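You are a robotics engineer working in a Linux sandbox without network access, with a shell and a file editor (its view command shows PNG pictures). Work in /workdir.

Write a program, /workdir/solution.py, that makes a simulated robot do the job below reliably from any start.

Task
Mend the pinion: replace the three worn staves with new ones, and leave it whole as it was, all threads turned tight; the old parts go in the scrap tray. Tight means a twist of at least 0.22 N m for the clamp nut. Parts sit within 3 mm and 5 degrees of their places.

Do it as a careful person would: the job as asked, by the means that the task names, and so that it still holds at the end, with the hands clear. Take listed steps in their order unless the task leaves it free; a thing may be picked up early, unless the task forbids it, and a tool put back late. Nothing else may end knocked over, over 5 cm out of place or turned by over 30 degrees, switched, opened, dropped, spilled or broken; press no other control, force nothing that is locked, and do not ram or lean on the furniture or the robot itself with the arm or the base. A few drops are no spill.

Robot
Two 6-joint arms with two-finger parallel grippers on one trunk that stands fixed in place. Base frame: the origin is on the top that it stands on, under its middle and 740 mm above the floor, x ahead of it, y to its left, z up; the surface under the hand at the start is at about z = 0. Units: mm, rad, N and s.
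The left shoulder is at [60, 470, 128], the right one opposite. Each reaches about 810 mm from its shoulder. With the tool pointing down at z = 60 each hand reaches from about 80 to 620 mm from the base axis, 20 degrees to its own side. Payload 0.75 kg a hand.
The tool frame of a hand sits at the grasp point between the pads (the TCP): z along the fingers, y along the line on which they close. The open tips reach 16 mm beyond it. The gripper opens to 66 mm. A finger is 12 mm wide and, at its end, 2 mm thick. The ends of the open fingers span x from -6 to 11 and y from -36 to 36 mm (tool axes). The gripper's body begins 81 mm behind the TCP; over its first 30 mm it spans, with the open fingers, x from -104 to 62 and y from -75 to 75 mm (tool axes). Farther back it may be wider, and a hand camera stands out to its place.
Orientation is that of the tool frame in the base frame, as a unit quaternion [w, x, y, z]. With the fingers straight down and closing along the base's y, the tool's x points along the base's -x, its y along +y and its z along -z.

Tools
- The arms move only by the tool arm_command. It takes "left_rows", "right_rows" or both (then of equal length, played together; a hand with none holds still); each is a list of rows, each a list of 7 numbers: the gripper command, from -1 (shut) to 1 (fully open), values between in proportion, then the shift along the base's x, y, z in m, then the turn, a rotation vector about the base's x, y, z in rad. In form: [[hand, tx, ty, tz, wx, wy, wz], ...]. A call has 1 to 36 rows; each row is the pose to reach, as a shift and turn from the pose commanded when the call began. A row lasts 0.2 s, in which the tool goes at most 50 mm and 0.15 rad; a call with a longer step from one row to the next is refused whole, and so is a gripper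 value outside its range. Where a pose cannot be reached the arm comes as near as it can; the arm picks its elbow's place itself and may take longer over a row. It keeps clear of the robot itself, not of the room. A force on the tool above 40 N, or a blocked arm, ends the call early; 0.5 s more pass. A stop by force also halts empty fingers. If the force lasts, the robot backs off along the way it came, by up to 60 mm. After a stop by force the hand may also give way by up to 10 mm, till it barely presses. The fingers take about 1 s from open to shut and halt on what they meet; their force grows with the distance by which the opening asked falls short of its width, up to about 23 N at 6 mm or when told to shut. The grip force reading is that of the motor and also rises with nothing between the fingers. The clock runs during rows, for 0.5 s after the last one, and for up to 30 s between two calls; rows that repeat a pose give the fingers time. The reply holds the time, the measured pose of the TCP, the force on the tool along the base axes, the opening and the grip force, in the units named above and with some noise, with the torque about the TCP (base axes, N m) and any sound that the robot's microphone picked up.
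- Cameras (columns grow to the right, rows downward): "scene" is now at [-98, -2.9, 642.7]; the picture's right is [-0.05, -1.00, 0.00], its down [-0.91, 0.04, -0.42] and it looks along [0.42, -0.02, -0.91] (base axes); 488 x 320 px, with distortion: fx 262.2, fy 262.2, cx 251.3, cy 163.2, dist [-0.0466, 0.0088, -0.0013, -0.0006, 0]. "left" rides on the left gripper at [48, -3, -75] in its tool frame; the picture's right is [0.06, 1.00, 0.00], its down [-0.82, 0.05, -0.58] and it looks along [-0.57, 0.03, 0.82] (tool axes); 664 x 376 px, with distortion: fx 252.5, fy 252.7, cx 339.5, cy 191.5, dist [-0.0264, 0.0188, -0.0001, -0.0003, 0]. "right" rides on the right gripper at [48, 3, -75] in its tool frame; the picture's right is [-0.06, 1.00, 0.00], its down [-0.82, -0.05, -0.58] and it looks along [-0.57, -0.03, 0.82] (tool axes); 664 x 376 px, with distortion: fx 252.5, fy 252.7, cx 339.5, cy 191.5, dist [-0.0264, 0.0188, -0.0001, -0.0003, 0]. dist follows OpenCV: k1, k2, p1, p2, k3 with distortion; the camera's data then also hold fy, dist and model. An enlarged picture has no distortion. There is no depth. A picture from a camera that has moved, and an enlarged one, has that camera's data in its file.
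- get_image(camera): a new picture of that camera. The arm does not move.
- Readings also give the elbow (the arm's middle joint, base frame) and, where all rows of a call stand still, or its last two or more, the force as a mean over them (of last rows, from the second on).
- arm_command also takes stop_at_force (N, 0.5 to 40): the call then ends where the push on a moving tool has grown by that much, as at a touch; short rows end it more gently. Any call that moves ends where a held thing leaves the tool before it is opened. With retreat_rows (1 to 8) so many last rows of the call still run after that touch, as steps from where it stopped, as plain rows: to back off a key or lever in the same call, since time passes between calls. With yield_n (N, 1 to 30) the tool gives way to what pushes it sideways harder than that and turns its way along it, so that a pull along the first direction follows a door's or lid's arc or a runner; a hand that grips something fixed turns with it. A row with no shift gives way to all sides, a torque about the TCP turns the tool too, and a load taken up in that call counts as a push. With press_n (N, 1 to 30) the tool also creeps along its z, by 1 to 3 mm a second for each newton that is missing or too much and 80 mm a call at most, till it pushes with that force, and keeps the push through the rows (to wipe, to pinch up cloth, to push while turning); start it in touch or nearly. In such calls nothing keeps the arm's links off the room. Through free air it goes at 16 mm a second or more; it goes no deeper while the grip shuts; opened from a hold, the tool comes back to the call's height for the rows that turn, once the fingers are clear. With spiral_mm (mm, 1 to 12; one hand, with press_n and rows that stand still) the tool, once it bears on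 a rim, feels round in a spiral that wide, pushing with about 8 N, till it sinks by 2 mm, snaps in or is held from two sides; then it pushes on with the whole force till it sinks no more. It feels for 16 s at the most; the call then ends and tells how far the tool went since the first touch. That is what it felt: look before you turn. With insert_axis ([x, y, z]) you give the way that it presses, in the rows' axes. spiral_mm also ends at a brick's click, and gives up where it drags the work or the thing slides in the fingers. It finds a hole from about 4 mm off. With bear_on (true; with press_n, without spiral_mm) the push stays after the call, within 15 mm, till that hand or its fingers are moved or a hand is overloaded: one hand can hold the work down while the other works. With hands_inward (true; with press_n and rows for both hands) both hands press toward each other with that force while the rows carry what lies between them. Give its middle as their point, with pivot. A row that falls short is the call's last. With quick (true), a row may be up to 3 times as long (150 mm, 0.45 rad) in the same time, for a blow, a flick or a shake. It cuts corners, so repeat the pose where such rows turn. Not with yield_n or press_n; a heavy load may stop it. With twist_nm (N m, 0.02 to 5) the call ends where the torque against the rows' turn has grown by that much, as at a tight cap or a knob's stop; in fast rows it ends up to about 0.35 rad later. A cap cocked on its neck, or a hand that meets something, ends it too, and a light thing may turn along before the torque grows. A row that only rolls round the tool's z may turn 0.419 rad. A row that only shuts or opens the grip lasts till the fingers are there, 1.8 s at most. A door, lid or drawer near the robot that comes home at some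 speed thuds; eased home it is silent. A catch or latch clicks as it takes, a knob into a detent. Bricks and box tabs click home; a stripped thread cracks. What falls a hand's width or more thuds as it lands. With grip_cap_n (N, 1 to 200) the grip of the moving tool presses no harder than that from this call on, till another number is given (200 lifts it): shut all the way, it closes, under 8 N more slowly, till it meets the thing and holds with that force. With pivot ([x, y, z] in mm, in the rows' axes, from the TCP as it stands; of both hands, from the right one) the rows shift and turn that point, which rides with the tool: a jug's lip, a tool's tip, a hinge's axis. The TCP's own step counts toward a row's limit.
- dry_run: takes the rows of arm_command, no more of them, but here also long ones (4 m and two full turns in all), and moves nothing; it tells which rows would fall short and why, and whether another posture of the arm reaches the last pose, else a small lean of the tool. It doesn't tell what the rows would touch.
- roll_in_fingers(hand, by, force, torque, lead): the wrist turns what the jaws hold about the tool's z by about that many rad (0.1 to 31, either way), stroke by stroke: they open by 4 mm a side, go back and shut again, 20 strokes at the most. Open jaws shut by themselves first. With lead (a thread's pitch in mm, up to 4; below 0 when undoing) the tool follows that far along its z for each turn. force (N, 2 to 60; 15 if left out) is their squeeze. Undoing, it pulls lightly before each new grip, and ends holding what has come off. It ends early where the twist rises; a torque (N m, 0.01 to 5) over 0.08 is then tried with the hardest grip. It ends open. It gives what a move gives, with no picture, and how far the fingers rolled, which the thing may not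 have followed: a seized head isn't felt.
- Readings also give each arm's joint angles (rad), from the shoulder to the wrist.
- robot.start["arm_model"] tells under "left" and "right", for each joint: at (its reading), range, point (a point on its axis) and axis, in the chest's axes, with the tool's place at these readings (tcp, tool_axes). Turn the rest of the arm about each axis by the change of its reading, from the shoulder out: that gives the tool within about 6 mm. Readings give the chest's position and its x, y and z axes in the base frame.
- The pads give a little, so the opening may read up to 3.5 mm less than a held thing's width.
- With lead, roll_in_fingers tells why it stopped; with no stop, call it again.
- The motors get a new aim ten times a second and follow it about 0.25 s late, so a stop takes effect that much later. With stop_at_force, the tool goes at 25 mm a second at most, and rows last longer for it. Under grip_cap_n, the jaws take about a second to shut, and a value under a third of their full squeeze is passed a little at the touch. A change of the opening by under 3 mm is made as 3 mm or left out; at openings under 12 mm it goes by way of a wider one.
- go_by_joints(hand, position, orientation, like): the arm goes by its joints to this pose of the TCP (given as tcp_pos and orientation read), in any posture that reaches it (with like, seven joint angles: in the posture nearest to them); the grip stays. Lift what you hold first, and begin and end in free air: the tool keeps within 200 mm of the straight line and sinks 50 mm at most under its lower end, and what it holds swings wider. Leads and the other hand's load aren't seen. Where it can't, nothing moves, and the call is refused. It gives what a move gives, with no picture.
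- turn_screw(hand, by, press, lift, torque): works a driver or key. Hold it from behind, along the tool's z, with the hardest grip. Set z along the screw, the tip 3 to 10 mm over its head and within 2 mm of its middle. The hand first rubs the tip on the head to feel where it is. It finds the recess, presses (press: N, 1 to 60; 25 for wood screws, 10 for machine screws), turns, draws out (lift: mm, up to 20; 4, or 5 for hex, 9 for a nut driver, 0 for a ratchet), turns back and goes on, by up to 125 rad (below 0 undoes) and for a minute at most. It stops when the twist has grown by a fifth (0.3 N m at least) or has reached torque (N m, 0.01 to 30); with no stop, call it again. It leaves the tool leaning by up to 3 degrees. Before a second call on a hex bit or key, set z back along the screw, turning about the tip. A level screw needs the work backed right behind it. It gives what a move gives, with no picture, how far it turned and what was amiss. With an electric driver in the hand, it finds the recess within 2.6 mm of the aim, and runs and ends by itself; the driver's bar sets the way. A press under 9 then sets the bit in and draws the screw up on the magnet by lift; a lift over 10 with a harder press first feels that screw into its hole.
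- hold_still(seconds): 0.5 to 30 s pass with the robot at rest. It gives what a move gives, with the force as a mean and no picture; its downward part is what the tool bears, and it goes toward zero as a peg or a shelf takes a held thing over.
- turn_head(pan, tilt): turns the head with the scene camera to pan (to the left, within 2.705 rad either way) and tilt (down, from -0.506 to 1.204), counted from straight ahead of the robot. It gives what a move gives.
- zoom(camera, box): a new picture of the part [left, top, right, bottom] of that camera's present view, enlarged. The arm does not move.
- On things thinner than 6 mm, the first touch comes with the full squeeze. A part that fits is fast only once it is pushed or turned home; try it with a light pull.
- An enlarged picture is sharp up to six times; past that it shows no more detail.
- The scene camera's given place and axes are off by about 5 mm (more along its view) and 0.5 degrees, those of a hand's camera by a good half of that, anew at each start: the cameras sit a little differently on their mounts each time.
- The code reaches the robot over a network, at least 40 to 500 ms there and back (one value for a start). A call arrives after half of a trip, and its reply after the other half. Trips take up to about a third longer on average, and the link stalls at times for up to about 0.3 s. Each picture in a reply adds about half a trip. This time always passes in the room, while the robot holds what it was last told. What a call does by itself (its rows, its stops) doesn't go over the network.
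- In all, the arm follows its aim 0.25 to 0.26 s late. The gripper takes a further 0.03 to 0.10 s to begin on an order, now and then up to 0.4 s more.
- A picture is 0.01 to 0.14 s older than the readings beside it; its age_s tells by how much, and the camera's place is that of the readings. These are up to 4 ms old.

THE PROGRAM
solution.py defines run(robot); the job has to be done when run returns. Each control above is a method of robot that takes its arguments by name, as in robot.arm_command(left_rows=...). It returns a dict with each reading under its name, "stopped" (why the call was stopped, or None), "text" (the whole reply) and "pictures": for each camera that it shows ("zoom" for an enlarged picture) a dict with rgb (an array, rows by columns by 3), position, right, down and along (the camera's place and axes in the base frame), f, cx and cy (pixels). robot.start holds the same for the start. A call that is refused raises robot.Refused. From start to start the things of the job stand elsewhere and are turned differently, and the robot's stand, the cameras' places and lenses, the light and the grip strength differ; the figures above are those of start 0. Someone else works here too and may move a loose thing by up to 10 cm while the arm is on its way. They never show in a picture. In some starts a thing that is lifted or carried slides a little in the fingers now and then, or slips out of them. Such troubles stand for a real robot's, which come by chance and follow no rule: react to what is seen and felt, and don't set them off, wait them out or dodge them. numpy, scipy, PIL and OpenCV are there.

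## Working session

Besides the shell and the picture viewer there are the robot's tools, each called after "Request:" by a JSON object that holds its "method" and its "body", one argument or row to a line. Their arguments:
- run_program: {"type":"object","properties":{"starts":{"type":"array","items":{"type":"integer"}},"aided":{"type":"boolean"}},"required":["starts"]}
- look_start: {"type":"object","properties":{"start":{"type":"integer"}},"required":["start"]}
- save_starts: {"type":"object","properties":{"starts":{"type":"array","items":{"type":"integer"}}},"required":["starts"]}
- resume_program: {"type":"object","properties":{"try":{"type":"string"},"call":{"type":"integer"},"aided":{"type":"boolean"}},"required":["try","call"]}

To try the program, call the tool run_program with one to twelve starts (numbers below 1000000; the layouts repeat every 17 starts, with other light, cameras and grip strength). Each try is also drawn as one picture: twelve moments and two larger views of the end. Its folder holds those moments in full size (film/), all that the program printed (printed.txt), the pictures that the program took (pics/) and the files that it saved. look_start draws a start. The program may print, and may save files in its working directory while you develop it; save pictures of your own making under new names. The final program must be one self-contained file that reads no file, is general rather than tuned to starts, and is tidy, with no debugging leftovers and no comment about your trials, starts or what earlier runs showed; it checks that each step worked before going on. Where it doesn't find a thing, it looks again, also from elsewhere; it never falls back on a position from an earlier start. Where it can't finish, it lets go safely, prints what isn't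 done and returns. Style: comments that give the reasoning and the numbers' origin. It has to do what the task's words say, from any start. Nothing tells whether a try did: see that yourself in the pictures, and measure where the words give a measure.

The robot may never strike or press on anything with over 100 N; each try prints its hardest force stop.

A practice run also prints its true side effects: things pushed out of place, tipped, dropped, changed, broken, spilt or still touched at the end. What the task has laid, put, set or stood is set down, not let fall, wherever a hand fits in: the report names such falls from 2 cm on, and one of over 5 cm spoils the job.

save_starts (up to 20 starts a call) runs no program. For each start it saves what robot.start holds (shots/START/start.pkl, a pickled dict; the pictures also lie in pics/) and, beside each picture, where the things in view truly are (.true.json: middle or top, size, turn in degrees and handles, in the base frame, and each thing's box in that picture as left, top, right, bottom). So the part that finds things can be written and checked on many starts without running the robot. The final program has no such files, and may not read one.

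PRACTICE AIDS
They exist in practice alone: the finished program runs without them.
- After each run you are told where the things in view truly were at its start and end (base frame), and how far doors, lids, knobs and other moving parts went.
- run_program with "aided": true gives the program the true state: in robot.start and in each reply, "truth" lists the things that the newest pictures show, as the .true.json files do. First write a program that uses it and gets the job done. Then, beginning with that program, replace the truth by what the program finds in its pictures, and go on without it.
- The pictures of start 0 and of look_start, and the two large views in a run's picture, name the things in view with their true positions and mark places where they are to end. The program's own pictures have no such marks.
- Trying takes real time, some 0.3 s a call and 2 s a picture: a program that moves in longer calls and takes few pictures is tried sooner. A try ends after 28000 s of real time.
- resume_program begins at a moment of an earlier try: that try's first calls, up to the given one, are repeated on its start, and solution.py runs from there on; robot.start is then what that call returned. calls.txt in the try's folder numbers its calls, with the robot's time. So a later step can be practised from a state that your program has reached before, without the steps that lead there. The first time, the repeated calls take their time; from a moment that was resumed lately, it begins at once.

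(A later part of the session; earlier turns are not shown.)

```bash
cd /workdir && cat dev/src/25_room.py && cat dev/src/40_bench.py
```

```text
# ---------------------------------------------------------------------------------------------------------------
# The hand's shape, and the room it needs

WIDEST = 66.0                           # the fingers' full opening
PAD_X, TIP_Z = 3.5, 16.0                # the pads' middle lies beside the roll axis; the tips lie beyond the TCP
PADS = np.array([PAD_X, 0.0, TIP_Z / 2])            # the middle of the part of the pads that does the holding


def finger_outline(width):
    """The fingertips' edges in the tool frame, as measured in the hand cameras' pictures."""
    edges = []
    for s in (-1, 1):
        y = s * width / 2
        edges += [line_edge([7, y, TIP_Z], [1, y, TIP_Z], s * Y, RED, 10),
                  line_edge([-1.6, y, 13], [-7.8, y, -24], s * Y, RED, 16),
                  line_edge([9.4, y + s * 2.9, 13], [13.8, y + s * 20.8, -16], -s * Y - Z, RED, 16)]
    edges = np.vstack(edges)
    return edges, np.zeros(len(edges), bool)


def finger_bodies(width):
    """The fingers as convex bodies in the tool frame, as measured with the other hand's camera."""
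    finger = np.vstack([box((-1.5, 9), (0, 2), [TIP_Z]), box((-16, 20), (0, 21), [-24]),
                        box((-27, 29), (6, 26), [-54]), box((-20, 22), (8, 26), [-78])])
    return [finger * [1, s, 1] + [0, s * width / 2, 0] for s in (-1, 1)]


# The gripper's housing with the camera, the fingers' rail, and the wrist.
HAND = [box((-104, 70), (-24, 24), (-74, -130)), box((-40, 40), (-75, 75), (-72, -112)),
        box((-40, 40), (-40, 40), (-112, -240))]


def post_points(posts):
    """Points on the surface of upright cylinders (foot, radius, low, high)."""
    return np.vstack([ring(at_height(foot, z), radius, 10 + int(radius / 3))
                      for foot, radius, low, high in posts for z in np.arange(high, low, -max(8, radius / 2))])


# Points on each thing, in its own frame. The leaflet's place is only found to 10 mm, so it is taken that much larger.
BODIES = {'pinion': post_points([(ORIGIN, DISC_R + 5, 0, DISC_Z + DISC_THICK), (ORIGIN, HUB_R, DISC_Z + 20, NUT_Z),
                                 (ORIGIN, 5, NUT_Z, STUD_Z)]),
          'nut': post_points([(ORIGIN, 28, 0, 25)]),
          'disc': post_points([(ORIGIN, DISC_R + 3, 0, DISC_THICK), (ORIGIN, HUB_R, DISC_THICK, HUB_TOP)]),
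          'tray': oblong_edges(TRAY, TRAY_RIM_Z, ANY)[:, 0],
          'rack': np.vstack([oblong_edges(RACK, RACK_TOP_Z, ANY)[:, 0],
                             post_points([(k * RACK_PITCH * X, STAVE_R, RACK_TOP_Z, 105) for k in (-1, 0, 1)])]),
          'leaflet': np.vstack([box([x - 10], range(-220, 221, 22), [z])
                                for x, _, z in np.linspace(LEAFLET[1], LEAFLET[2], 13)] + [box([106], (-220, 220), [0])])}


class Room:
    """Tells how far the hand, with its fingers at each of these openings, stays from the points and the bench."""

    def __init__(self, points, *openings):
        bodies = HAND + [finger for opening in openings for finger in finger_bodies(opening)]
        self.planes, self.points = [ConvexHull(body).equations for body in bodies], points

    def at(self, pos, rot):
        local = (self.points - pos) @ rot
        housing = pos[2] + np.min(np.vstack(HAND) @ rot[2]) - 5         # the bench is only known to 5 mm
        return min(housing, *((local @ planes[:, :3].T + planes[:, 3]).max(1).min() for planes in self.planes))


# ---------------------------------------------------------------------------------------------------------------
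# The bench as a whole: what stands where, and which arm is out

CLEAR_Z = 215.0                         # the TCP's height at which the fingers pass over the pinion,
LOADED_Z, CARRY_Z = 228.0, 275.0        # and those at which nut or disc and a stave do, even if they have slid
SLANT = 0.7                             # with the hand slanting more than this its housing would meet the bench
HEAD_POSES = [(0.0, 1.05), (0.4, 0.95), (-0.4, 0.95), (0.0, 0.7)]       # pan and tilt; the first takes in the bench


class Bench:
    """Finds the pinion, and calibrates both arms on it. `centre` and `axes` are the pose of the pinion's foot."""

    def __init__(self, robot):
        self.robot = robot
        self.arms = [Arm(robot, side) for side in ('left', 'right')]
        self.out = None         # the arm that is at work; the other is parked
        self.head = self.first = None       # the head's pose, and the picture of the bench as it was at first
        self.things = {}        # by name, points on each thing where it was last seen or put
        # The head's mast, with a margin, and the arms' bases.
        self.fixed = [(ORIGIN, 42, 60, 450), (ORIGIN, 60, 0, 120)] + [(arm.shoulder, 80, 0, 200) for arm in self.arms]

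    def note(self, name, pos, rot=LEVEL):
        self.things[name] = pos + BODIES[name] @ rot.T

    def obstacles(self, *without):
        """Points on all that a hand must keep clear of, but for the things named."""
        return np.vstack([post_points(self.fixed)] + [self.things[name] for name in self.things if name not in without])

    def nearest(self, place):
        return min(self.arms, key=lambda arm: gap(arm.shoulder, place))

    @staticmethod
    def parked(arm):
        """High and to the arm's own side, where it hides nothing from the scene camera."""
        pos = np.array([290.0, np.sign(arm.shoulder[1]) * 400, 320.0])
        return pos, hand_axes(bearing(arm.shoulder - pos))

    def use(self, arm):
        """Make room for this arm, or with None park both."""
        if self.out not in (None, arm):
            self.out.travel(*self.parked(self.out), CARRY_Z if self.out.held else CLEAR_Z)
        self.out = arm
        return arm

    def overviews(self):
        """Pictures of the bench with the arms out of the way, from one pose of the head after another."""
        for pose in HEAD_POSES:
            self.use(None)
            if pose != self.head:
                self.robot.turn_head(pan=pose[0], tilt=pose[1])
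                self.head = pose
            view = View(self.robot.get_image(camera='scene')['pictures']['scene'])
            self.first = self.first or view
            # The leaflet is only of interest as something not to touch. By chance up to 0.6 of its outline is met.
            fit = locate(view, leaflet_shape, 550 * X, LEVEL, [15, 15, 3, 0.01, 0.01, 0.1], 400, np.arange(-6, 7) * 0.09)
            if fit.share > 0.7:
                self.note('leaflet', fit.pos, fit.rot)
            yield view

    def survey(self):
        self.use(None)
        for arm in self.arms:
            pos, rot = self.parked(arm)
            arm.jump(pos, rot)
            # Dark things behind the fingers can spoil their outline, so another background is tried if need be.
            for side in (0.0, 1.0, -1.0):
                arm.swing((pos, turn(side * Z) @ rot))
                if arm.find_fingers():
                    break
            else:
                raise Trouble(f'the {arm.side} camera does not see its fingers')
        self.find_pinion()
        self.find_oblong('rack')
        self.find_oblong('tray')
        for arm in sorted(self.arms, key=lambda arm: -gap(arm.shoulder, self.centre)):
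            self.calibrate(self.use(arm))

    def find_pinion(self):
        """The ring of dark holes in the top disc is like nothing else on the bench."""
        for view in self.overviews():
            plan = Plan(view, (280, 0), (260, 400), DISC_Z + DISC_THICK)
            for _, place, angle in plan.match(plan.dark_spots(), holes_stamp, 68, np.radians(np.arange(0, 45, 5)), 2):
                close = View(self.robot.zoom(camera='scene', box=view.box(place, 3))['pictures']['zoom'])
                fit = locate(close, disc_shape, at_height(place, DISC_Z), LEVEL, [5, 5, 5, 0.01, 0.01, 0.1], 20,
                             angle + np.array([-0.1, 0, 0.1]))
                if fit.share > SEEN:
                    self.centre = at_height(close.on_level(close.pixels(fit.pos), DISC_Z), 0)
                    self.axes = turn(wrap(yaw_of(fit.rot), np.pi / 4) * Z)
                    self.note('pinion', self.centre)
                    self.note('nut', self.centre + NUT_Z * Z)
                    return
        raise Trouble('the pinion was not found')

    def calibrate(self, arm):
        """Look at the top disc from several sides and leans; four such views tell the arm's errors apart."""
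        disc, home, sightings = self.centre + DISC_Z * Z, bearing(arm.shoulder - self.centre), []
        for side, lean, z in ((0, 0, 235), (1.2, 0, 215), (-1.2, 0, 215), (0, 0.4, 210), (0.6, 0.2, 225), (-0.6, 0.2, 225)):
            pos = at_height(disc + heading(home + side) * (35 + 120 * lean), z)
            arm.travel(*arm.within_reach(pos, hand_axes(home + side, lean), disc), CLEAR_Z)
            view = arm.look()
            # Before the first sighting the hand may be 6 degrees and 30 mm from where it is read.
            fit = locate(view, disc_shape, disc, self.axes, [10, 10, 10, 0.1, 0.1, 0.1], 15 if sightings else 35,
                         np.array([-0.1, 0, 0.1]))
            if fit.share > SEEN:
                sightings.append((arm.joints, view.rot.T @ (fit.pos - view.eye), view.rot.T @ fit.rot))
                if arm.calibrate(sightings, disc, self.axes) < 1.5 and len(sightings) >= 4:
                    return
        raise Trouble(f'the {arm.side} arm could not be calibrated')

    def plan(self, view, z):
        """A plan of the bench at the level z, with the robot and the pinion left out."""
        plan = Plan(view, (300, 0), (380, 480), z, 3.0)
        for place, radius in [(self.centre, 95), (ORIGIN, 70)] + [(arm.shoulder, 100) for arm in self.arms]:
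            plan.leave_out(ring(place, radius))
        return plan

    def changes(self, plan):
        """From 0 to 1, how much each cell of a plan has changed since the job began."""
        uv = self.first.pixels(plan.points)
        change = np.abs(np.log(sample(self.first.soft, uv)) - plan.logs).max(2)
        return np.clip((change - 0.1) / 0.15, 0, 1) * sample(self.first.clear, uv)      # grain stays under 0.1

    def find_oblong(self, name):
        """The rough place and yaw of the rack or the tray, told by the size of its patch on the wood."""
        size, z = {'rack': (RACK, 10), 'tray': (TRAY, 28)}[name]
        for view in self.overviews():
            plan = self.plan(view, z)
            score, place, yaw = plan.match(plan.unlike_wood(), block(*size, 22), 135, np.radians(np.arange(0, 180, 5)))[0]
            if score > 0.42:
                self.note(name, at_height(place, 0), turn(yaw * Z))
                return at_height(place, 0), yaw
        raise Trouble(f'the {name} was not found')

    def likely_places(self, name, last, feature, stamp, size, z):
        """Where a loose thing may be: where it was last, then where the stamp matches feature(plan) best."""
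        yield last
        tried = []
        for view in self.overviews():
            for other in self.things.keys() - {name}:
                view.hide(self.things[other], 1)
            plan = Plan(view, (300, 0), (380, 480), z, 3.0)
            found = plan.match(np.minimum(feature(plan), self.changes(plan) + 0.3), stamp, size,
                               np.radians(np.arange(0, 180, 7.5)), 6)
            for score, place, _ in sorted(found, key=lambda match: gap(match[1], last) / 1000 - match[0])[:2]:
                if score > 0.16 and all(gap(place, other) > 20 for other in tried):
                    tried.append(place)
                    yield at_height(place, 0)

    def nooks(self):
        """Places from which to search what the overviews can't tell: close round the pinion, the rack and the tray."""
        return [*ring(self.centre, 115, 5), *(at_height(self.things[name].mean(0), 0) for name in ('rack', 'tray'))]

    def free_spots(self, arm, radius, taken=()):
        """Bare places within the arm's reach for a thing of that radius, the roomiest and nearest to the pinion first."""
        plan = self.plan(next(self.overviews()), 0)
        for points in [ring(self.centre, 100), *self.things.values(), *taken]:
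            plan.leave_out(points, 5)
        things = np.maximum(plan.unlike_wood(), self.changes(plan)) > 0.35
        bare = plan.known & ~ndimage.binary_opening(things, np.ones((3, 3)))        # seams and grain are thin
        room = ndimage.distance_transform_edt(np.pad(bare, 1))[1:-1, 1:-1] * plan.step - radius
        places, room = plan.points[::4, ::4].reshape(-1, 3), room[::4, ::4].ravel()
        worth = np.minimum(room, 50) - 0.1 * np.linalg.norm(places - self.centre, axis=1)
        # Only the bench between the arms' bases is known to be level with them.
        return [places[i] for i in np.argsort(-worth)
                if room[i] > 10 and places[i, 0] > 10 and abs(places[i, 1]) < 420 and gap(places[i], ORIGIN) > 170 and
                200 < gap(places[i], arm.shoulder) < 530 and gap(places[i], self.nearest(places[i]).shoulder) > 200]

    def set_down(self, arm, spots):
        """Stand what the hand holds on one of the spots, feeling for the bench, and let go; gives its place."""
        righting = rotvec(upright(DOWN @ arm.held[1][:, 2]))
        left = max(np.linalg.norm(righting) - SLANT, 0)     # a nut that was taken from its side rights itself
        rot = turn(righting - left * unit(righting)) @ DOWN
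        grip = arm.best_of([(0.03 * rank + abs(skew), with_point_at(
            spot + 20 * np.sin(left) * Z, turn((self.facing(arm, spot) + skew + np.pi) * Z) @ rot, arm.held[0]))
            for rank, spot in enumerate(spots[:150]) for skew in np.arange(-6, 6) * np.pi / 6],
            Room(self.obstacles(), WIDEST), 20)
        if not grip:
            raise Trouble('there is no free place on the bench')
        pos, rot = grip
        self.use(arm).travel(pos + 30 * Z, rot, max(LOADED_Z, pos[2] + STUD_Z + 30))
        arm.place(pos + 30 * Z, rot, tries=1)
        arm.lower(pos + 15 * Z, rot)
        if not arm.touch(35):
            raise Mishap('the bench was not felt')
        arm.fingers(WIDEST)
        arm.lift(40)
        return at_height(arm.left_at, 0)

    def let_go(self):
        """Set down whatever is still held, and take the hands clear."""
        for arm in self.arms:
            if arm.held:
                self.set_down(arm, self.free_spots(arm, DISC_R))
        self.use(None)

    @staticmethod
    def facing(arm, place):
        """The best side for the camera: toward the shoulder spares the wrist's ends, toward the mast the hand's back."""
        home = bearing(arm.shoulder - place)
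        return home + np.clip(wrap(bearing(-place) - home) / 2, -0.7, 0.7)

    def vantages(self, arm, place, side, distance, lean=0.0):
        """Poses for seeing a place from that far, from this side first, with room for the hand and a free sight."""
        room = Room(self.obstacles(), WIDEST)
        for skew in (0, 1.1, -1.1, 2.1, -2.1, np.pi):
            rot = hand_axes(side + skew, lean)      # the fingers leave the view clear some 18 degrees off their line
            pose = arm.leaning(place - rot @ (arm.eye * [1, 0, 1] + distance * np.array([-0.32, 0, 1])), rot, place)
            if pose and room.at(*pose) > 8 and (gap(place, self.centre) < DISC_R or not behind_posts(
                    place[None], pose[0] + pose[1] @ arm.eye, [(self.centre, DISC_R, 0, DISC_Z + DISC_THICK)])):
                yield pose

    def in_sight(self, arm, place):
        return any(self.vantages(arm, place, self.facing(arm, place), 285))

    def look_down(self, arm, place, side, distance, zoom=1.0, height=CLEAR_Z):
        """A view of a place from about that side and distance; where that is crowded, a more enlarged one from afar."""
        if not arm.held:
            arm.opening = WIDEST        # so the fingers hide least
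        for farther in (1.0, 1.5, 2.2):
            for pose in self.vantages(arm, place, side, farther * distance):
                self.use(arm).travel(*pose, height)
                return arm.look(place, zoom * farther)
        raise Mishap(f'the {arm.side} hand finds no way to look at {np.round(place)}')

    def look_round(self, place):
        """Slanting views of a place from one side after another; by the pinion, from outside it first."""
        arm = self.use(self.nearest(place))
        arm.opening = WIDEST
        first = bearing(place - self.centre) if gap(place, self.centre) < 110 else self.facing(arm, place)
        for pose in self.vantages(arm, place, first, 260, 0.3):
            arm.travel(*pose, CLEAR_Z)
            yield arm.look()
```

```bash
cd /workdir && cat dev/src/30_arm.py && cat dev/src/70_job.py
```

```text
# ---------------------------------------------------------------------------------------------------------------
# The arms

JOINTS = [0, 1, 3, 4, 5, 6]             # the third of the seven readings belongs to no joint
WRIST = 200.0                           # from the TCP back to the wrist's joint
# The elbow is straight at a reading of 0.2 rad, and near that the robot loses its way. So it is kept bent to ELBOW or
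# more, at which the wrist is STRETCH from the shoulder.
ELBOW, STRETCH = 0.5, 599.0
# Measured by bringing the joints to the same aims from either side, all over the workspace: shoulder and elbow hang
# behind their aims by HANG for each mm of the wrist's lever about them, and each joint sticks within a band that
# widens with that load. Allowing for both brings the hand within about 1 mm of its target instead of 15.
HANG = np.array([0, 4.3, 3.4, 0, 0, 0]) * 1e-5
STICK, STICK_PER_HANG = np.array([5.3, 1.9, 2.0, 1.7, 1.1, 4.8]) * 1e-3, 0.52
MAST_ROOM = 200.0                       # this far from the head's mast the hand can turn and lean any way


class Arm:
    """One arm, steered by its joints. `pos` and `rot` are the TCP's pose as calibrated.

    Of the joints' angles, `joints` are those read, `goal` those wanted, and `aim` those asked for to get them.
    """

    def __init__(self, robot, side):
        self.robot, self.side = robot, side
        start = robot.start
        model = start['arm_model'][side]
        self.chest = np.array(start['chest position'])
        self.rest, self.points, self.limits = (np.array(model[k], float)[JOINTS] for k in ('at', 'point', 'range'))
        self.axes = unit(np.array(model['axis'])[JOINTS])
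        self.rest_pos = np.array(model['tcp'])
        self.rest_rot = Rotation.from_matrix(np.array(model['tool_axes']).T).as_matrix()
        self.shoulder, self.limits[2, 0] = self.chest + self.points[1], ELBOW
        self.zeros, self.shift = np.zeros(6), np.zeros(3)       # the joints' and the base's errors
        self.bias = np.zeros(6)                                 # what they hang beyond HANG, as under a load
        self.opening = WIDEST
        self.held = self.left_at = None                         # the pose in the hand of what it holds; where it left it
        self.gripped, self.mishaps = 0.0, 0                     # that thing's width; what has gone wrong with this grip
        self.barred = []                                        # poses at which the arm would meet the robot's body
        self.read(start)
        self.aim, self.goal, self.astray = self.joints, self.joints, True
        self.lens = View(start['pictures'][side])
        self.eye, self.eye_rot = self.in_hand(self.lens.eye, self.lens.rot)
        self.mount = self.eye, self.eye_rot

    # Kinematics

    def chain(self, joints):
        """The TCP's place and axes at these joint angles, and its Jacobian."""
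        rot, pos, points, axes = np.eye(3), self.chest, [], []
        turns = turn(self.axes * (joints - self.rest)[:, None])
        for point, axis, own in zip(self.points, self.axes, turns):
            points.append(pos + rot @ point)
            axes.append(rot @ axis)
            pos, rot = pos + rot @ (point - own @ point), rot @ own
        tcp, axes = pos + rot @ self.rest_pos, np.array(axes)
        return tcp, rot @ self.rest_rot, np.vstack([np.cross(axes, tcp - np.array(points)).T, axes.T])

    def pose(self, joints):
        pos, rot, _ = self.chain(joints + self.zeros)
        return pos + self.shift, rot

    def in_hand(self, pos, rot):
        """A pose in the base frame, told in the tool frame."""
        return self.rot.T @ (pos - self.pos), self.rot.T @ rot

    def in_base(self, pos, rot):
        return self.pos + self.rot @ pos, self.rot @ rot

    def overreach(self, pos, rot):
        """How far and which way the wrist would lie beyond STRETCH."""
        out = pos - WRIST * rot[:, 2] - self.shoulder - self.shift
        return unit(out) * max(np.linalg.norm(out) - STRETCH, 0)

    def solve(self, pos, rot, near=None, spare=0.0):
        """The joint readings for that pose, elbow up; None if it is out of reach or within `spare` of a limit."""
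        if np.linalg.norm(self.overreach(pos, rot)) > 5:
            return None
        if near is None:
            swing = bearing(pos - self.shoulder) - bearing(self.points[4] - self.points[1])
            near = np.array([self.rest[0] + wrap(swing) * self.axes[0, 2], 0.2, 1.3, 0.0, 1.5, 0.0])
            left = rot @ self.pose(near)[1].T
            near[5] = bearing(left[:, 0]) * self.chain(near)[2][5, 5]
        joints = near.copy()
        for _ in range(30):
            now, axes, jacobian = self.chain(joints + self.zeros)
            error = np.r_[pos - self.shift - now, rotvec(rot @ axes.T)]
            step = np.linalg.lstsq(jacobian, error, rcond=None)[0]
            joints += step * min(1.0, 0.3 / max(np.abs(step).max(), 1e-12))
            if np.abs(step).max() < 1e-4:
                joints[5] = wrap(joints[5])
                inside = (self.limits[:, 0] + spare < joints) & (joints < self.limits[:, 1] - spare)
                return joints if inside.all() else None
        return None

    def reaches(self, pos, rot, spare=0.1):
        barred = any(np.linalg.norm(pos - place) < 50 and np.linalg.norm(rot - axes) < 0.5 for place, axes in self.barred)
        return not barred and self.solve(pos, rot, spare=spare) is not None

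    def leaning(self, pos, rot, about):
        """The pose, with the wrist leaning toward the shoulder about a point as far as need be; None if none will do."""
        axis = np.cross(Z, heading(bearing(self.shoulder - pos)))
        poses = ((about + lean @ (pos - about), lean @ rot) for lean in turn(axis * np.arange(0, 0.9, 0.05)[:, None]))
        return next((pose for pose in poses if self.reaches(*pose, 0.05)), None)

    def within_reach(self, pos, rot, about=None):
        if pose := self.leaning(pos, rot, pos if about is None else about):
            return pose
        raise Mishap(f'the {self.side} arm cannot reach {np.round(pos)}')

    def best_of(self, options, room, enough=2.5):
        """Of the (cost, pose) the best: in reach, cheap, and with room up to `enough`. None if none will do."""
        best, most = None, -np.inf
        for cost, (pos, rot) in sorted(options, key=lambda option: option[0]):
            if 2.5 - cost < most:       # enough room is worth 2.5
                break
            space = room.at(pos, rot)
            worth = 2.5 * min(space / enough, 1) - cost
            if space > -0.5 and worth > most and self.reaches(pos, rot):
                joints = self.solve(pos + 35 * Z, rot, spare=0.1)       # the hand comes down from there
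                # With its elbow bent under 0.8 rad the arm sets the hand less surely.
                if joints is not None and (worth := worth - 6 * max(0.0, 0.8 - joints[2])) > most:
                    best, most = (pos, rot), worth
        return best

    def way_up(self, pos, rot, height):
        """Poses that lead from this one straight up to `height`, and there away from the mast."""
        height = max(height, pos[2])
        places = [at_height(pos, z) for z in np.linspace(pos[2], height, 2 + int((height - pos[2]) / 25))[1:]]
        if gap(pos, ORIGIN) < MAST_ROOM:
            places.append(at_height(MAST_ROOM * heading(bearing(pos)), height))
        return [self.within_reach(place, rot) for place in places]

    # Moving

    def read(self, reply):
        """Take a reply's readings. The angles come rounded to 0.1 degree, so the TCP's place refines them."""
        joints = np.array(reply[self.side + '_joint angles'])[JOINTS]
        tcp, _, jacobian = self.chain(joints)
        lever = jacobian[:3]
        trust = np.eye(3) * (0.15 / 6e-4) ** 2      # the place's noise over the angles' noise
        self.joints = joints + lever.T @ np.linalg.solve(lever @ lever.T + trust, reply[self.side + '_tcp_pos'] - tcp)
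        self.pos, self.rot = self.pose(self.joints)
        self.width = reply[self.side + '_width']
        self.force, self.torque = (np.array(reply[self.side + name]) for name in ('_force', '_wrist_torque'))
        self.reply = reply

    def aim_for(self, goal, way=0.0):
        """The aim that brings the joints to `goal` when each comes in that way round (1 or -1), or keeps them there."""
        _, axes, jacobian = self.chain(goal)
        hang = HANG * (jacobian[2] - WRIST * np.cross(jacobian[3:].T, axes[:, 2])[:, 2])
        return goal + hang + self.bias + way * (STICK + STICK_PER_HANG * np.abs(hang))

    def play(self, aims, **limits):
        """Send the joints through these aims, one a row."""
        grip = 2 * self.opening / WIDEST - 1
        for first in range(0, len(aims), 36):
            part = aims[first:first + 36]
            pos, rot, _ = self.chain(self.aim)
            rows, twist = [], np.zeros(3)
            for aim in part:
                there, axes, _ = self.chain(aim)
                short = rotvec(axes @ rot.T)        # past a half turn the vector must go on growing, not flip
                twist = min((short, short - 2 * np.pi * unit(short)), key=lambda v: np.linalg.norm(v - twist))
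                rows.append([float(v) for v in (grip, *((there - pos) / 1000), *twist)])
            self.read(self.robot.arm_command(**{self.side + '_rows': rows}, **limits))
            self.aim, stopped = part[-1], self.reply['stopped']
            if 'out of reach' in self.reply['text']:        # a row that falls short ends the call as well
                stopped = stopped or 'a pose was out of reach'
                self.barred += [self.pose(aims[-1])] * ("robot's body" in self.reply['text'])
            if stopped:
                # The robot has then set an aim of its own, which is only roughly known until the next `jump`.
                self.aim, self.astray = self.joints if 'measured' in stopped else self.aim_for(self.joints), True
            if stopped or self.held and self.empty():
                self.goal = 2 * self.aim - self.aim_for(self.aim)
                raise Mishap(f'the {self.side} arm was stopped: {stopped or "it lost its hold"}')

    def follow(self, goals, **limits):
        """Lead the joints through these angles. At the end they are left in the middle of their bands."""
        aims, way, mark = [], np.zeros(6), self.goal
        for goal in goals:
            moved = np.abs(goal - mark) > 5e-4
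            way, mark = np.where(moved, np.sign(goal - mark), way), np.where(moved, goal, mark)
            aims.append(self.aim_for(goal, way))
        self.play(aims + aims[-1:] * 2 + [self.aim_for(goals[-1])], **limits)      # the arm trails by over a row
        self.goal = goals[-1]

    def empty(self):
        """Whether the fingers have lost what they gripped. A stave that has slid to its tenon reads over half."""
        return self.width < 0.45 * self.gripped

    def jump(self, pos, rot):
        """Let the robot itself bring the hand to a pose in free air; afterwards its aim is known exactly."""
        goal = self.solve(pos, rot)
        aim = self.aim_for(goal)
        there, axes, _ = self.chain(aim)
        quaternion = np.roll(Rotation.from_matrix(axes).as_quat(), 1)
        self.read(self.robot.go_by_joints(hand=self.side, position=there.tolist(), orientation=quaternion.tolist(),
                                          like=np.insert(aim, 2, 0.0).tolist()))
        self.aim, self.goal, self.astray = aim, goal, False

    def target(self):
        """The pose in which the arm would come to rest with nothing in its way."""
        return self.pose(self.goal)

    def line(self, pos, rot, step=10.0, pivot=ORIGIN):
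        """The joint angles that take the point `pivot` (tool frame) straight on to that pose, `step` mm a row."""
        pos0, rot0 = self.target()
        twist = rotvec(rot @ rot0.T)
        a, b = pos0 + rot0 @ pivot, pos + rot @ pivot
        length = max(np.linalg.norm(b - a), np.linalg.norm(pos - pos0))
        count = int(np.ceil(max(length / step, np.linalg.norm(twist) / min(0.1, step / 100), 1e-6)))
        goals = [self.goal]
        for share in np.arange(1, count + 1) / count:
            axes = turn(twist * share) @ rot0
            goals.append(self.solve(a + (b - a) * share - axes @ pivot, axes, goals[-1], -0.05))
            if goals[-1] is None or np.abs(goals[-1] - goals[-2]).max() > 1.0:
                raise Mishap(f'the {self.side} arm cannot reach {np.round(pos)}')
        return goals[1:]

    def glide(self, pos, rot, step=10.0, pivot=ORIGIN):
        self.follow(self.line(pos, rot, step, pivot))

    def swing(self, *poses):
        """Take the TCP briskly through poses in free air. The hand turns as its joints do, which spares their ends."""
        joints, goals = self.goal, []
        for pos, rot in poses:
            begin, goal = self.pose(joints)[0], self.solve(pos, rot)
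            if goal is None:
                raise Mishap(f'the {self.side} arm cannot reach {np.round(pos)}')
            axes = [self.pose(joints + (goal - joints) * s)[1] for s in np.linspace(0, 1, 9)]
            angle = 8 * max(np.linalg.norm(rotvec(b @ a.T)) for a, b in zip(axes, axes[1:]))
            count = int(np.ceil(max(np.linalg.norm(pos - begin) / 28, angle / 0.11, 1e-6)))
            if count > 1:
                goals += goals[-1:] * 2         # or the arm would cut the corner
            for share in np.arange(1, count + 1) / count:
                between = joints + (goal - joints) * share
                place, axes = begin + (pos - begin) * share, self.pose(between)[1]
                goals.append(self.solve(place - self.overreach(place, axes), axes, between, -0.1))
                if goals[-1] is None:
                    raise Mishap(f'the {self.side} arm finds no way to {np.round(pos)}')
            if count > 1:
                goals += goals[-1:]
            joints = goal
        self.follow(goals)

    def travel(self, pos, rot, height):
        """Up to `height`, across, and down to the pose."""
        up = self.way_up(*self.target(), height)
        if self.astray:
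            self.swing(*up)
            with suppress(self.robot.Refused):      # till it works, `place` makes up for the aim's error
                self.jump(*up[-1])
            up = []
        self.swing(*up, *self.way_up(pos, rot, height)[::-1], (pos, rot))

    def place(self, pos, rot, within=1.0, point=ORIGIN, tries=4):
        """Bring the hand to rest in free air, with `point` (tool frame) that near its place.

        Each joint comes in the way round that it will go on when the hand sinks, so what it misses now, which is
        learnt, holds for that move as well.
        """
        for attempt in range(tries):
            goals = self.line(pos, rot)
            sinking = -np.linalg.pinv(self.chain(goals[-1])[2])[:, 2]
            back = 6e-3 * np.where(np.abs(sinking) > 2e-4, np.sign(sinking), [1, 1, 1, -1, 1, 1])
            self.follow([goal - back for goal in goals] + [goals[-1] - back * share for share in (1, 0.5, 0)])
            self.learn((self.goal - self.joints) * (0.6 if attempt else 1.0))   # later misses are mostly chance
            miss = self.pos + self.rot @ point - pos - rot @ point
            if np.linalg.norm(miss * [1, 1, 0.5]) < within:
                break

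    def learn(self, bias):
        self.bias, self.goal = self.bias + bias, self.goal - bias

    def lift(self, by, step=10.0):
        pos, rot = self.target()
        self.glide(pos + by * Z, rot, step)

    def lower(self, pos, rot, step=4.0):
        self.glide(pos, rot, step)
        if self.lag()[2] > 5:
            raise Mishap(f'something is in the way of the {self.side} hand')

    def jiggle(self, radius=1.5):
        """Move round in a small circle, which lets a chamfer that the hand presses on take hold."""
        steps = np.linalg.pinv(self.chain(self.goal)[2])[:, :3]
        self.follow([self.goal + steps @ heading(a) * radius for a in np.arange(13) * np.pi / 4] + [self.goal])

    def roll(self, by, **limits):
        """Turn the hand about its own axis, anticlockwise as seen from above."""
        count = int(np.ceil(abs(by) / 0.3 + 1e-6))
        step = np.eye(6)[5] * by / count * np.sign(self.chain(self.goal)[2][5, 5])
        self.follow([self.goal + step * i for i in (0.3, *range(1, count + 1))], **limits)

    def creep(self, by):
        """Roll by one small step and keep up the push; gives the torque about the vertical."""
        way = np.eye(6)[5] * np.sign(by * self.chain(self.goal)[2][5, 5])
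        self.goal = self.goal + way * abs(by)
        self.play([self.aim_for(self.goal, way)])
        return self.torque[2]

    def twist(self, by, about):
        """Turn the hand that way about the vertical through a point."""
        parts = int(np.ceil(abs(by) / 2))
        for _ in range(parts):
            pos, rot = self.target()
            self.glide(about + turn(by / parts * Z) @ (pos - about), turn(by / parts * Z) @ rot, pivot=rot.T @ (about - pos))

    def lag(self):
        """How far the hand is held off its target; each mm stands for about 2.5 N."""
        return self.pos - self.target()[0]

    def ease(self):
        """Take off the push against whatever bears the hand."""
        self.lift(self.lag()[2] - 1.0, 2.0)

    def touch(self, most):
        """Sink by up to `most` mm until something bears the hand, then take the weight off again."""
        lag, force = self.lag()[2], self.force[2]
        for _ in range(int(most / 2.5)):
            self.lift(-2.5, 1.25)
            # Both are more than the joints' sticking can account for. Near the shoulder the arm is too stiff to lag.
            if self.lag()[2] - lag > 4 or self.force[2] - force > 9:
                self.ease()
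                return True
        return False

    def wait(self, seconds):
        self.read(self.robot.hold_still(seconds=seconds))

    def fingers(self, opening):
        """Open or shut the fingers in place; 0 grips with the full force."""
        if self.held:
            self.learn(-self.bias)      # the load is gone
            self.left_at = self.in_base(*self.held)[0]
        self.opening, self.held = opening, None
        self.play([self.aim] * (3 + int(abs(opening - self.width) / 12)))       # some 13 mm a row, begun late

    def seize(self, pos, rot, width, slack=3.0):
        """Shut the fingers on a thing which has this pose, and that width give or take `slack`."""
        self.fingers(0)
        if abs(self.width - width) > slack:
            raise Mishap(f'the fingers shut to {self.width:.0f} mm, not to {width:.0f}')
        pos, rot = self.in_hand(pos, rot)
        self.held = pos * [1, 0, 1], rot        # the pads have centred it
        self.gripped, self.mishaps = self.width, 0

    def holding_at(self, place, rot):
        """The tool's pose, close to the axes `rot`, in which the held thing stands upright at `place`."""
        return with_point_at(place, upright(rot @ self.held[1][:, 2]) @ rot, self.held[0])

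    # Looking

    def look(self, around=None, zoom=1.0):
        """A picture from the hand's camera, enlarged about a point if asked, with the fingers masked."""
        camera = self.in_base(self.eye, self.eye_rot)
        if zoom == 1:
            picture = self.robot.get_image(camera=self.side)['pictures'][self.side]
        else:
            part = self.lens.placed(*camera).box(around, zoom)
            picture = self.robot.zoom(camera=self.side, box=part)['pictures']['zoom']
        view = View(picture).placed(*camera)
        for body in finger_bodies(self.width):
            view.hide(self.pos + body @ self.rot.T, view.focal[0] / 80)
        return view

    def see_held(self, view, shape):
        """Find how the held thing lies now. It may have slid down by up to 20 mm; it swivels only if it was pushed."""
        pos, rot = self.held
        point, view = rot.T @ (PADS - pos), view.placed(self.eye, self.eye_rot)
        down, fits = unit(-self.rot[2] * [1, 0, 1]), []
        for swivels in ([0.0], np.arange(-12, 13) * 0.04):
            fits.append(locate(view, about(shape, point), PADS + 8 * down, rot, [2, 1, 3, 0.02, 0.012, 0.02], 14,
                               swivels, Y, (down, 0.3 * np.cross(Y, down))))
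            if fits[0].share > 0.65:
                break
        fit = max(fits, key=lambda fit: fit.share)
        if fit.share < SEEN:
            raise Mishap('the part does not show in the hand')
        self.held = fit.pos - fit.rot @ point, fit.rot

    def find_fingers(self):
        """Find where the camera truly sits on the hand (up to 7 mm from its given place) from the fingertips."""
        def shape(eye):
            return finger_outline(self.width)
        reply = self.robot.zoom(camera=self.side, box=self.lens.placed(*self.mount).box(10 * Z, 1.7))
        view = View(reply['pictures']['zoom']).placed(*self.mount)
        fit = max((locate(view, shape, view.rot[:, 2] * depth, LEVEL, [4, 4, 4] + [0.003] * 3, 12, across=view.rot.T)
                   for depth in (-5, 0, 5)), key=lambda fit: fit.count)
        if fit.share < 0.62:
            return False
        self.mount = self.eye, self.eye_rot = fit.rot.T @ (view.eye - fit.pos), fit.rot.T @ view.rot
        return True

    def calibrate(self, sightings, pos, rot):
        """Solve the arm's errors from sightings of a thing that truly has the pose (pos, rot).

        A sighting holds the joints' readings and the thing's pose in the camera's frame. Unknown are the joints'
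        zeros, a shift of the base that takes up the scene camera's error, and what is left of the hand camera's.
        Returns the largest miss that remains, in mm.
        """
        # How large each of these errors runs: the wrist's joints are the worst.
        usual = np.r_[0.02, 0.01, 0.012, 0.04, 0.04, 0.04, 5, 5, 0.7, [0.4] * 3, [0.004] * 3]
        noise = np.r_[[0.35] * 3, [0.003] * 3]

        def take(errors):
            self.zeros, self.shift = errors[:6], errors[6:9]
            self.eye, self.eye_rot = self.mount[0] + errors[9:12], turn(errors[12:]) @ self.mount[1]
            misses = []
            for joints, seen_pos, seen_rot in sightings:
                tcp, axes = self.pose(joints)
                misses.append(np.r_[tcp + axes @ (self.eye + self.eye_rot @ seen_pos) - pos,
                                    rotvec(axes @ self.eye_rot @ seen_rot @ rot.T)])
            return np.array(misses)

        solved = least_squares(lambda e: np.r_[(take(e * usual) / noise).ravel(), e], np.zeros(15)).x * usual
        worst = np.linalg.norm(take(solved)[:, :3], axis=1).max()
        self.read(self.reply)
        return worst


# ---------------------------------------------------------------------------------------------------------------
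# The job

def come_clear(arm):
    """After a mishap: keep what is still held, else open the fingers, and rise out of the work."""
    arm.mishaps += 1
    for _ in range(3):
        with suppress(Mishap, arm.robot.Refused):
            arm.wait(1.0)               # time for the fingers to shut, and for what has fallen to come to rest
            if not arm.held or arm.empty():
                arm.fingers(min(max(arm.width + 8, STAVE_OPENING), WIDEST))
            pos, rot = arm.target()
            arm.glide(*arm.within_reach(pos + np.clip(CARRY_Z - pos[2], 0, 30) * Z, rot), 5)
            return


def attempt(bench, step, *details):
    """Do a step. Each begins from what it finds, so that it can be begun again after a mishap."""
    for left in reversed(range(10)):
        try:
            return step(*details)
        except (Trouble, bench.robot.Refused) as trouble:
            if bench.out:
                come_clear(bench.out)
            if not left or type(trouble) is Trouble:
                raise


def mend(bench):
    """Does the job, and before each step yields what is undone if that step fails."""
    yield 'nothing is done'
    attempt(bench, bench.survey)
    clamp, staves = Clamp(bench), Staves(bench)
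    yield 'the nut is not off'
    attempt(bench, clamp.nut_off)
    yield 'the top disc is not off'
    attempt(bench, clamp.disc_off)
    yield 'the worn staves are not all in the tray'
    attempt(bench, staves.find_worn)
    for _ in range(3):
        attempt(bench, staves.scrap)
    yield 'the new staves are not all in'
    for count in (6, 7, 8):
        attempt(bench, staves.renew, count)
    yield 'the top disc is not back'
    attempt(bench, clamp.disc_on)
    yield 'the nut is not back on'
    attempt(bench, clamp.nut_on)
    yield 'the nut is not tight'
    attempt(bench, clamp.tighten)


def run(robot):
    bench, undone = Bench(robot), None
    try:
        for undone in mend(bench):
            pass
        print('The pinion is mended.')
    except (Trouble, robot.Refused) as trouble:
        print(f'Not finished: {undone}, nor what comes after it ({trouble}).')
    try:
        attempt(bench, bench.let_go)
    except (Trouble, robot.Refused) as trouble:
        print(f'The hands could not be taken clear ({trouble}).')
```

```bash
cd /workdir && cat dev/src/00_head.py && cat dev/src/20_parts.py && cat dev/y12.py && cat dev/tr.sh && cat dev/build.py
```

```text
"""Mend the lantern pinion: nut off, top disc off, three worn staves out, three new ones in, disc and nut back.

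Units are mm and rad, in the base frame. The arms read their pose some degrees wrong and stick in their joints, so
each arm is first calibrated against the top disc's holes, and each fit is made from a close look with a hand camera.
"""
import copy
from collections import namedtuple
from contextlib import suppress

import cv2
import numpy as np
from scipy import ndimage
from scipy.optimize import least_squares
from scipy.spatial import ConvexHull
from scipy.spatial.transform import Rotation

X, Y, Z = np.eye(3)
DOWN = np.diag([-1.0, 1.0, -1.0])       # the tool's axes with the fingers straight down


class Trouble(Exception):
    """A step that could not be made to work; its text says why."""


class Mishap(Trouble):
    """One try at a step went wrong; the step may be tried again."""


def unit(v):
    v = np.asarray(v, float)
    return v / np.maximum(np.linalg.norm(v, axis=-1, keepdims=True), 1e-12)


def turn(rotvec):
    return Rotation.from_rotvec(rotvec).as_matrix()


def rotvec(matrix):
    return Rotation.from_matrix(matrix).as_rotvec()


def heading(angle):
    return np.array([np.cos(angle), np.sin(angle), 0.0])


def bearing(v):
    return np.arctan2(v[1], v[0])


def wrap(angle, period=2 * np.pi):
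    return (angle + period / 2) % period - period / 2


def at_height(point, z):
    return np.array([point[0], point[1], z], float)


def gap(a, b):
    """Distance between two points, seen from above."""
    return np.hypot(a[0] - b[0], a[1] - b[1])


def ring(centre, radius, count=24):
    return np.array([centre + radius * heading(2 * np.pi * i / count) for i in range(count)])


def box(xs, ys, zs):
    return np.array([(x, y, z) for x in xs for y in ys for z in zs], float)


def hand_axes(side, lean=0.0):
    """Tool axes with the camera's side (tool x) toward the bearing `side`, the wrist leaning that way by `lean`."""
    return turn(Z * (side + np.pi)) @ turn(-Y * lean) @ DOWN


def with_point_at(place, rot, point):
    """The tool's pose with axes `rot` that brings `point` (tool frame) to `place`."""
    return place - rot @ point, rot


def way_out(rot):
    """The steepest way up along the fingers' faces, for a hand with these axes."""
    return unit(Z - rot[2, 1] * rot[:, 1])


def yaw_of(rot):
    return bearing(rot[:, 0])


def tilt_of(axis):
    return np.arccos(np.clip(axis[2], -1, 1))


def upright(axis):
    """The least rotation that turns `axis` into the vertical."""
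    cross = np.cross(unit(axis), Z)
    return turn(unit(cross) * np.arctan2(np.linalg.norm(cross), unit(axis)[2]))


# ---------------------------------------------------------------------------------------------------------------
# The parts. Sizes were measured in enlarged pictures; heights named _Z are above the bench.

RING = 50.0                             # the eight staves stand on this radius
STAVE_L, STAVE_R, TENON_L, TENON_R = 96.0, 10.0, 10.0, 6.0
SEAT_Z, FOOT_Z, DISC_Z = 38.0, 28.0, 114.0          # the lower disc's face; a stave's lower tip; the top disc's underside
DISC_R, DISC_THICK, HOLE_R = 68.5, 15.0, 6.5        # a disc's wooden face, within its iron band
HUB_R, HUB_TOP, SQUARE = 20.0, 38.0, 22.6           # the top disc's hub, from the disc's underside, and its hole
NUT_Z, STUD_Z = 152.0, 164.0            # the nut's base when it is home; the tip of the thread
PITCH = 1.75
RACK, RACK_BAR = (180.0, 80.0), (180.0, 44.0)       # its foot, and the bar on that which has the holes
RACK_TOP_Z, RACK_PITCH = 16.0, 60.0
TRAY, TRAY_RIM_Z, TRAY_FLOOR_Z = (170.0, 130.0), 35.0, 4.0


def hole_place(k):
    return RING * heading(k * np.pi / 4)


def disc_shape(eye):
    """The top disc about the middle of its underside: its rim and its holes."""
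    face = DISC_THICK * Z
    edges = np.vstack([arc_edge(face, DISC_R, RED, 120)] +
                      [arc_edge(face + hole_place(k), HOLE_R, -RED, 20) for k in range(8)])
    return edges, behind_posts(edges[:, 0], eye, [(ORIGIN, HUB_R + 1, 0, HUB_TOP + 12)])


def bare_disc_shape(eye):
    """The same without the nut, when the square hole in its hub shows as well."""
    edges, hidden = disc_shape(eye)
    sides = [line_edge(HUB_TOP * Z + SQUARE / 2 * (out - along), HUB_TOP * Z + SQUARE / 2 * (out + along), out, -RED, 14)
             for out, along in ((X, Y), (-X, Y), (Y, X), (-Y, X))]
    return np.vstack([edges] + sides), np.r_[hidden, np.zeros(4 * 14, bool)]


def blind_holes(view, pos, rot):
    """One of the four holes that face the square's sides doesn't show on the disc's face, which tells its way round.

    Gives the numbers of those that may be that one: more than one if the fingers are in the way.
    """
    change = {}
    for k in (0, 2, 4, 6):
        inner, outer = (view.colours(pos + ring(hole_place(k) + DISC_THICK * Z, r) @ rot.T)
                        for r in (HOLE_R - 1.5, HOLE_R + 2))
        if len(inner) == len(outer) == 24:
            change[k] = np.mean(contrast(inner, outer, (inner + outer) / 2, ANY))
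    return [k for k in change if change[k] < 0.4 * max(change.values())] or [k for k in (0, 2, 4, 6) if k not in change]


def holes_stamp(x, y):
    angle = wrap(np.arctan2(y, x), np.pi / 4)
    away = np.hypot(np.hypot(x, y) * np.cos(angle) - RING, np.hypot(x, y) * np.sin(angle))
    return (away < HOLE_R - 1) * 1.0 - ((away > HOLE_R + 3) & (away < 16))


WING = [(8.3, 11.7), (17.2, 24.8), (23.5, 24.8), (26.8, 21.5), (26.8, 12.3), (16.4, 3), (8.3, 3)]   # radius, height
NUT = [Solid([r * heading(a) + z * Z for r, z in ((18, 0), (18, 3), (9.9, 12)) for a in np.arange(24) * np.pi / 12]),
       *(Solid([(s * r, y, z) for r, z in WING for y in (-2.3, 2.3)]) for s in (-1, 1))]


def nut_shape(eye):
    """The wing nut about the middle of its base, wings along x."""
    edges = np.vstack([solid.shown(eye) for solid in NUT] + [arc_edge(z * Z, 5.8, ANY, 30) for z in (0, 12)])
    return edges, np.any([solid.hides(edges[:, 0], eye) for solid in NUT], 0)


def nut_stamp(x, y):
    return (np.hypot(x, y) < 15) * 1.0 - (np.abs(np.hypot(x, y) - 40) < 10)


def is_brass(view, pos, rot):
    """Whether a nut with this pose shows as brass, with 0.4 more green over blue than wood. The bare hub doesn't."""
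    own, around = (np.log(colours[:, 1] / colours[:, 2])
                   for colours in (view.colours(pos + ring(5 * Z, 13) @ rot.T), view.soft[view.clear > 0.5]))
    return len(own) > 0 and np.median(own) > np.median(around) + 0.2


def oblong_edges(size, z, colour, corner=0.0):
    """The sides of a level oblong, but for that much at each corner; the colour fades outward."""
    return np.vstack([line_edge(z * Z + out * a / 2 - along * (b / 2 - corner),
                                z * Z + out * a / 2 + along * (b / 2 - corner), out, colour, 30)
                      for out, along, (a, b) in ((X, Y, size), (-X, Y, size), (Y, X, size[::-1]), (-Y, X, size[::-1]))])


def tray_shape(eye):
    """The straight parts of the tray's rim, about the middle of its underside."""
    edges = oblong_edges(TRAY, TRAY_RIM_Z, GREY, 15)
    return edges, np.zeros(len(edges), bool)


LEAFLET = np.array([(-96, 210, 0), (-96, -210, 0), (52, -210, 265), (52, 210, 265)], float)     # its face's corners


def leaflet_shape(eye):
    """The face of the leaflet, which stands like a tent, about the middle of its foot."""
    edges = np.vstack([line_edge(LEAFLET[i - 1], LEAFLET[i], out, GREY, 35) for i, out in enumerate((Y, -X, -Y, Z))])
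    return edges, np.zeros(len(edges), bool)


def stave_posts(foot):
    return [(foot, STAVE_R, foot[2] + TENON_L, foot[2] + STAVE_L - TENON_L), (foot, TENON_R, foot[2], foot[2] + STAVE_L)]


def stave_edges(foot, eye):
    """An upright stave's outline, without the middle of its sides, which wear has narrowed on the old ones."""
    low, high, toward = foot[2] + TENON_L, foot[2] + STAVE_L - TENON_L, bearing(eye - foot)
    # Seen from its end the sides shrink to nothing, and the tenon's chamfer hides the tenon's foot.
    slant = np.clip(4 * (gap(eye, foot) - STAVE_R) / np.linalg.norm(eye - at_height(foot, high)), 0, 1)
    return np.vstack([side_edges(foot, STAVE_R, low, low + 20, eye, ANY, round(8 * slant)),
                      side_edges(foot, STAVE_R, high - 20, high, eye, ANY, round(10 * slant)),
                      side_edges(foot, TENON_R, high, high + 7, eye, ANY, round(4 * slant)),
                      arc_edge(at_height(foot, low + 0.3), STAVE_R - 0.1, ANY, round(14 * slant), toward, 2.8),
                      arc_edge(at_height(foot, high), STAVE_R - 0.4, ANY, 14, toward, 2.8),
                      arc_edge(at_height(foot, high - 0.3), STAVE_R - 0.2, ANY, 14, toward + np.pi, 2.8),
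                      arc_edge(at_height(foot, high + (0 if slant else 7.5)), TENON_R, ANY, 10, toward, 2.8),
                      arc_edge(at_height(foot, high + 7.5), TENON_R, ANY, round(10 - 10 * slant), toward + np.pi, 2.8),
                      arc_edge(at_height(foot, high + TENON_L), 4.0, ANY, 16)])


def in_shadow_of(posts, edges, eye):
    """Which edge points the posts hide; they are taken a little thin so as to spare their own edges."""
    return behind_posts(edges[:, 0], eye, [(foot, r - 0.6, low + 0.3, high - 0.3) for foot, r, low, high in posts])


def stave_shape(eye):
    """One stave about its lower tip."""
    edges = stave_edges(ORIGIN, eye)
    return edges, in_shadow_of(stave_posts(ORIGIN), edges, eye)


def middle_shape(eye):
    """One stave about its middle."""
    return about(stave_shape, STAVE_L / 2 * Z)(eye)
SEED = 0
def main(robot):
    """practice only: let nut and disc fall along their way, and fetch them again"""
    rng = np.random.default_rng(int(abs(robot.start['left_tcp_pos'][0] * robot.start['right_tcp_pos'][1]) * 100) + SEED)
    bench = Bench(robot); attempt(bench, bench.survey); clamp = Clamp(bench); arm = clamp.arm
    attempt(bench, clamp.nut_off)
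    def take_nut(self):
        if not arm.held:
            if self.on_pinion((fit := self.find_nut()).pos):
                self.nut_off(); raise Mishap('was on the stud')
            self.take_nut(fit)
        if not self.in_line(BY_TIPS):
            self.nut_off(); raise Mishap('regrip')
    def take_disc(self):
        if not arm.held: self.take_disc(self.find_disc())
        if not self.in_line(BY_HUB):
            self.disc_off(); raise Mishap('regrip')
    def drop(name, spot, lo, hi):
        way = at_height(spot - bench.centre, 0); d = min(rng.uniform(lo, hi), np.linalg.norm(way))
        p = at_height(bench.centre + unit(way) * d, LOADED_Z)
        arm.travel(*arm.within_reach(p, hand_axes(clamp.side + rng.uniform(-1, 1))), LOADED_Z)
        arm.fingers(WIDEST); arm.wait(1.5); say('!! SLIP', name, round(d), arm.pos.round()); come_clear(arm)
        scene_zoom(robot, at_height(p, 30), 1.6, 'dropped')
    out = []
    try:
        for i in range(NUT_DROPS):
            attempt(bench, take_nut.__get__(clamp)); drop('nut', clamp.nut, 10, 110)
            clamp.nut = bench.centre + NUT_LOOSE_Z * Z
            attempt(bench, clamp.nut_off); out.append('n')
    except Trouble as e: out.append(f'NUT {e}')
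    try:
        attempt(bench, clamp.disc_off)
        for i in range(DISC_DROPS):
            attempt(bench, take_disc.__get__(clamp)); drop('disc', clamp.disc, 10, 230)
            clamp.disc = bench.centre + DISC_Z * Z
            attempt(bench, clamp.disc_off); out.append('d')
    except Trouble as e: out.append(f'DISC {e}')
    print(*out); say('OUT', *out)
    bench.let_go()
NUT_DROPS, DISC_DROPS = 6, 4
#!/bin/bash
# tr.sh run-number : troubles per start
for d in /workdir/runs/$1_*; do echo "--- $(basename $d)"; grep '!!\|== \|LOOSE\|STOPPED\|Error\|LOOKM' $d/say.txt | sed 's/ real [0-9]*//; s/ [a-z_]*<[a-z_]*$//' | grep -v 'it lost its hold' | awk '/== /{s=s" "$4;next}{if(s)print " =="s; s=""; print substr($0,1,150)}END{print " =="s}'; done
"""build.py [experiment.py [state.pkl]] -> solution.py"""
import sys, glob, base64, zlib
src = ''.join(open(f).read() for f in sorted(glob.glob('/workdir/dev/src/*.py')))
open('/workdir/dev/sol.py', 'w').write(src)
if len(sys.argv) > 1:
    src += open('/workdir/dev/debug.py').read()
    if len(sys.argv) > 2:
        src += f'\nSTATE = {base64.b64encode(zlib.compress(open(sys.argv[2], "rb").read()))!r}\nCLOCK[0] = {int(sys.argv[2][:-4].split("_")[-1])}\n'
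    else: src += '\nSTATE = None\n'
    src += open(sys.argv[1]).read()
    src += '''
_run = run
def run(robot):
    try: main(Spy(robot))
    except Exception: say(traceback.format_exc()); print(traceback.format_exc()[-200:])
    finally: dump()
'''
compile(src, 'solution.py', 'exec')
open('/workdir/solution.py', 'w').write(src)
```

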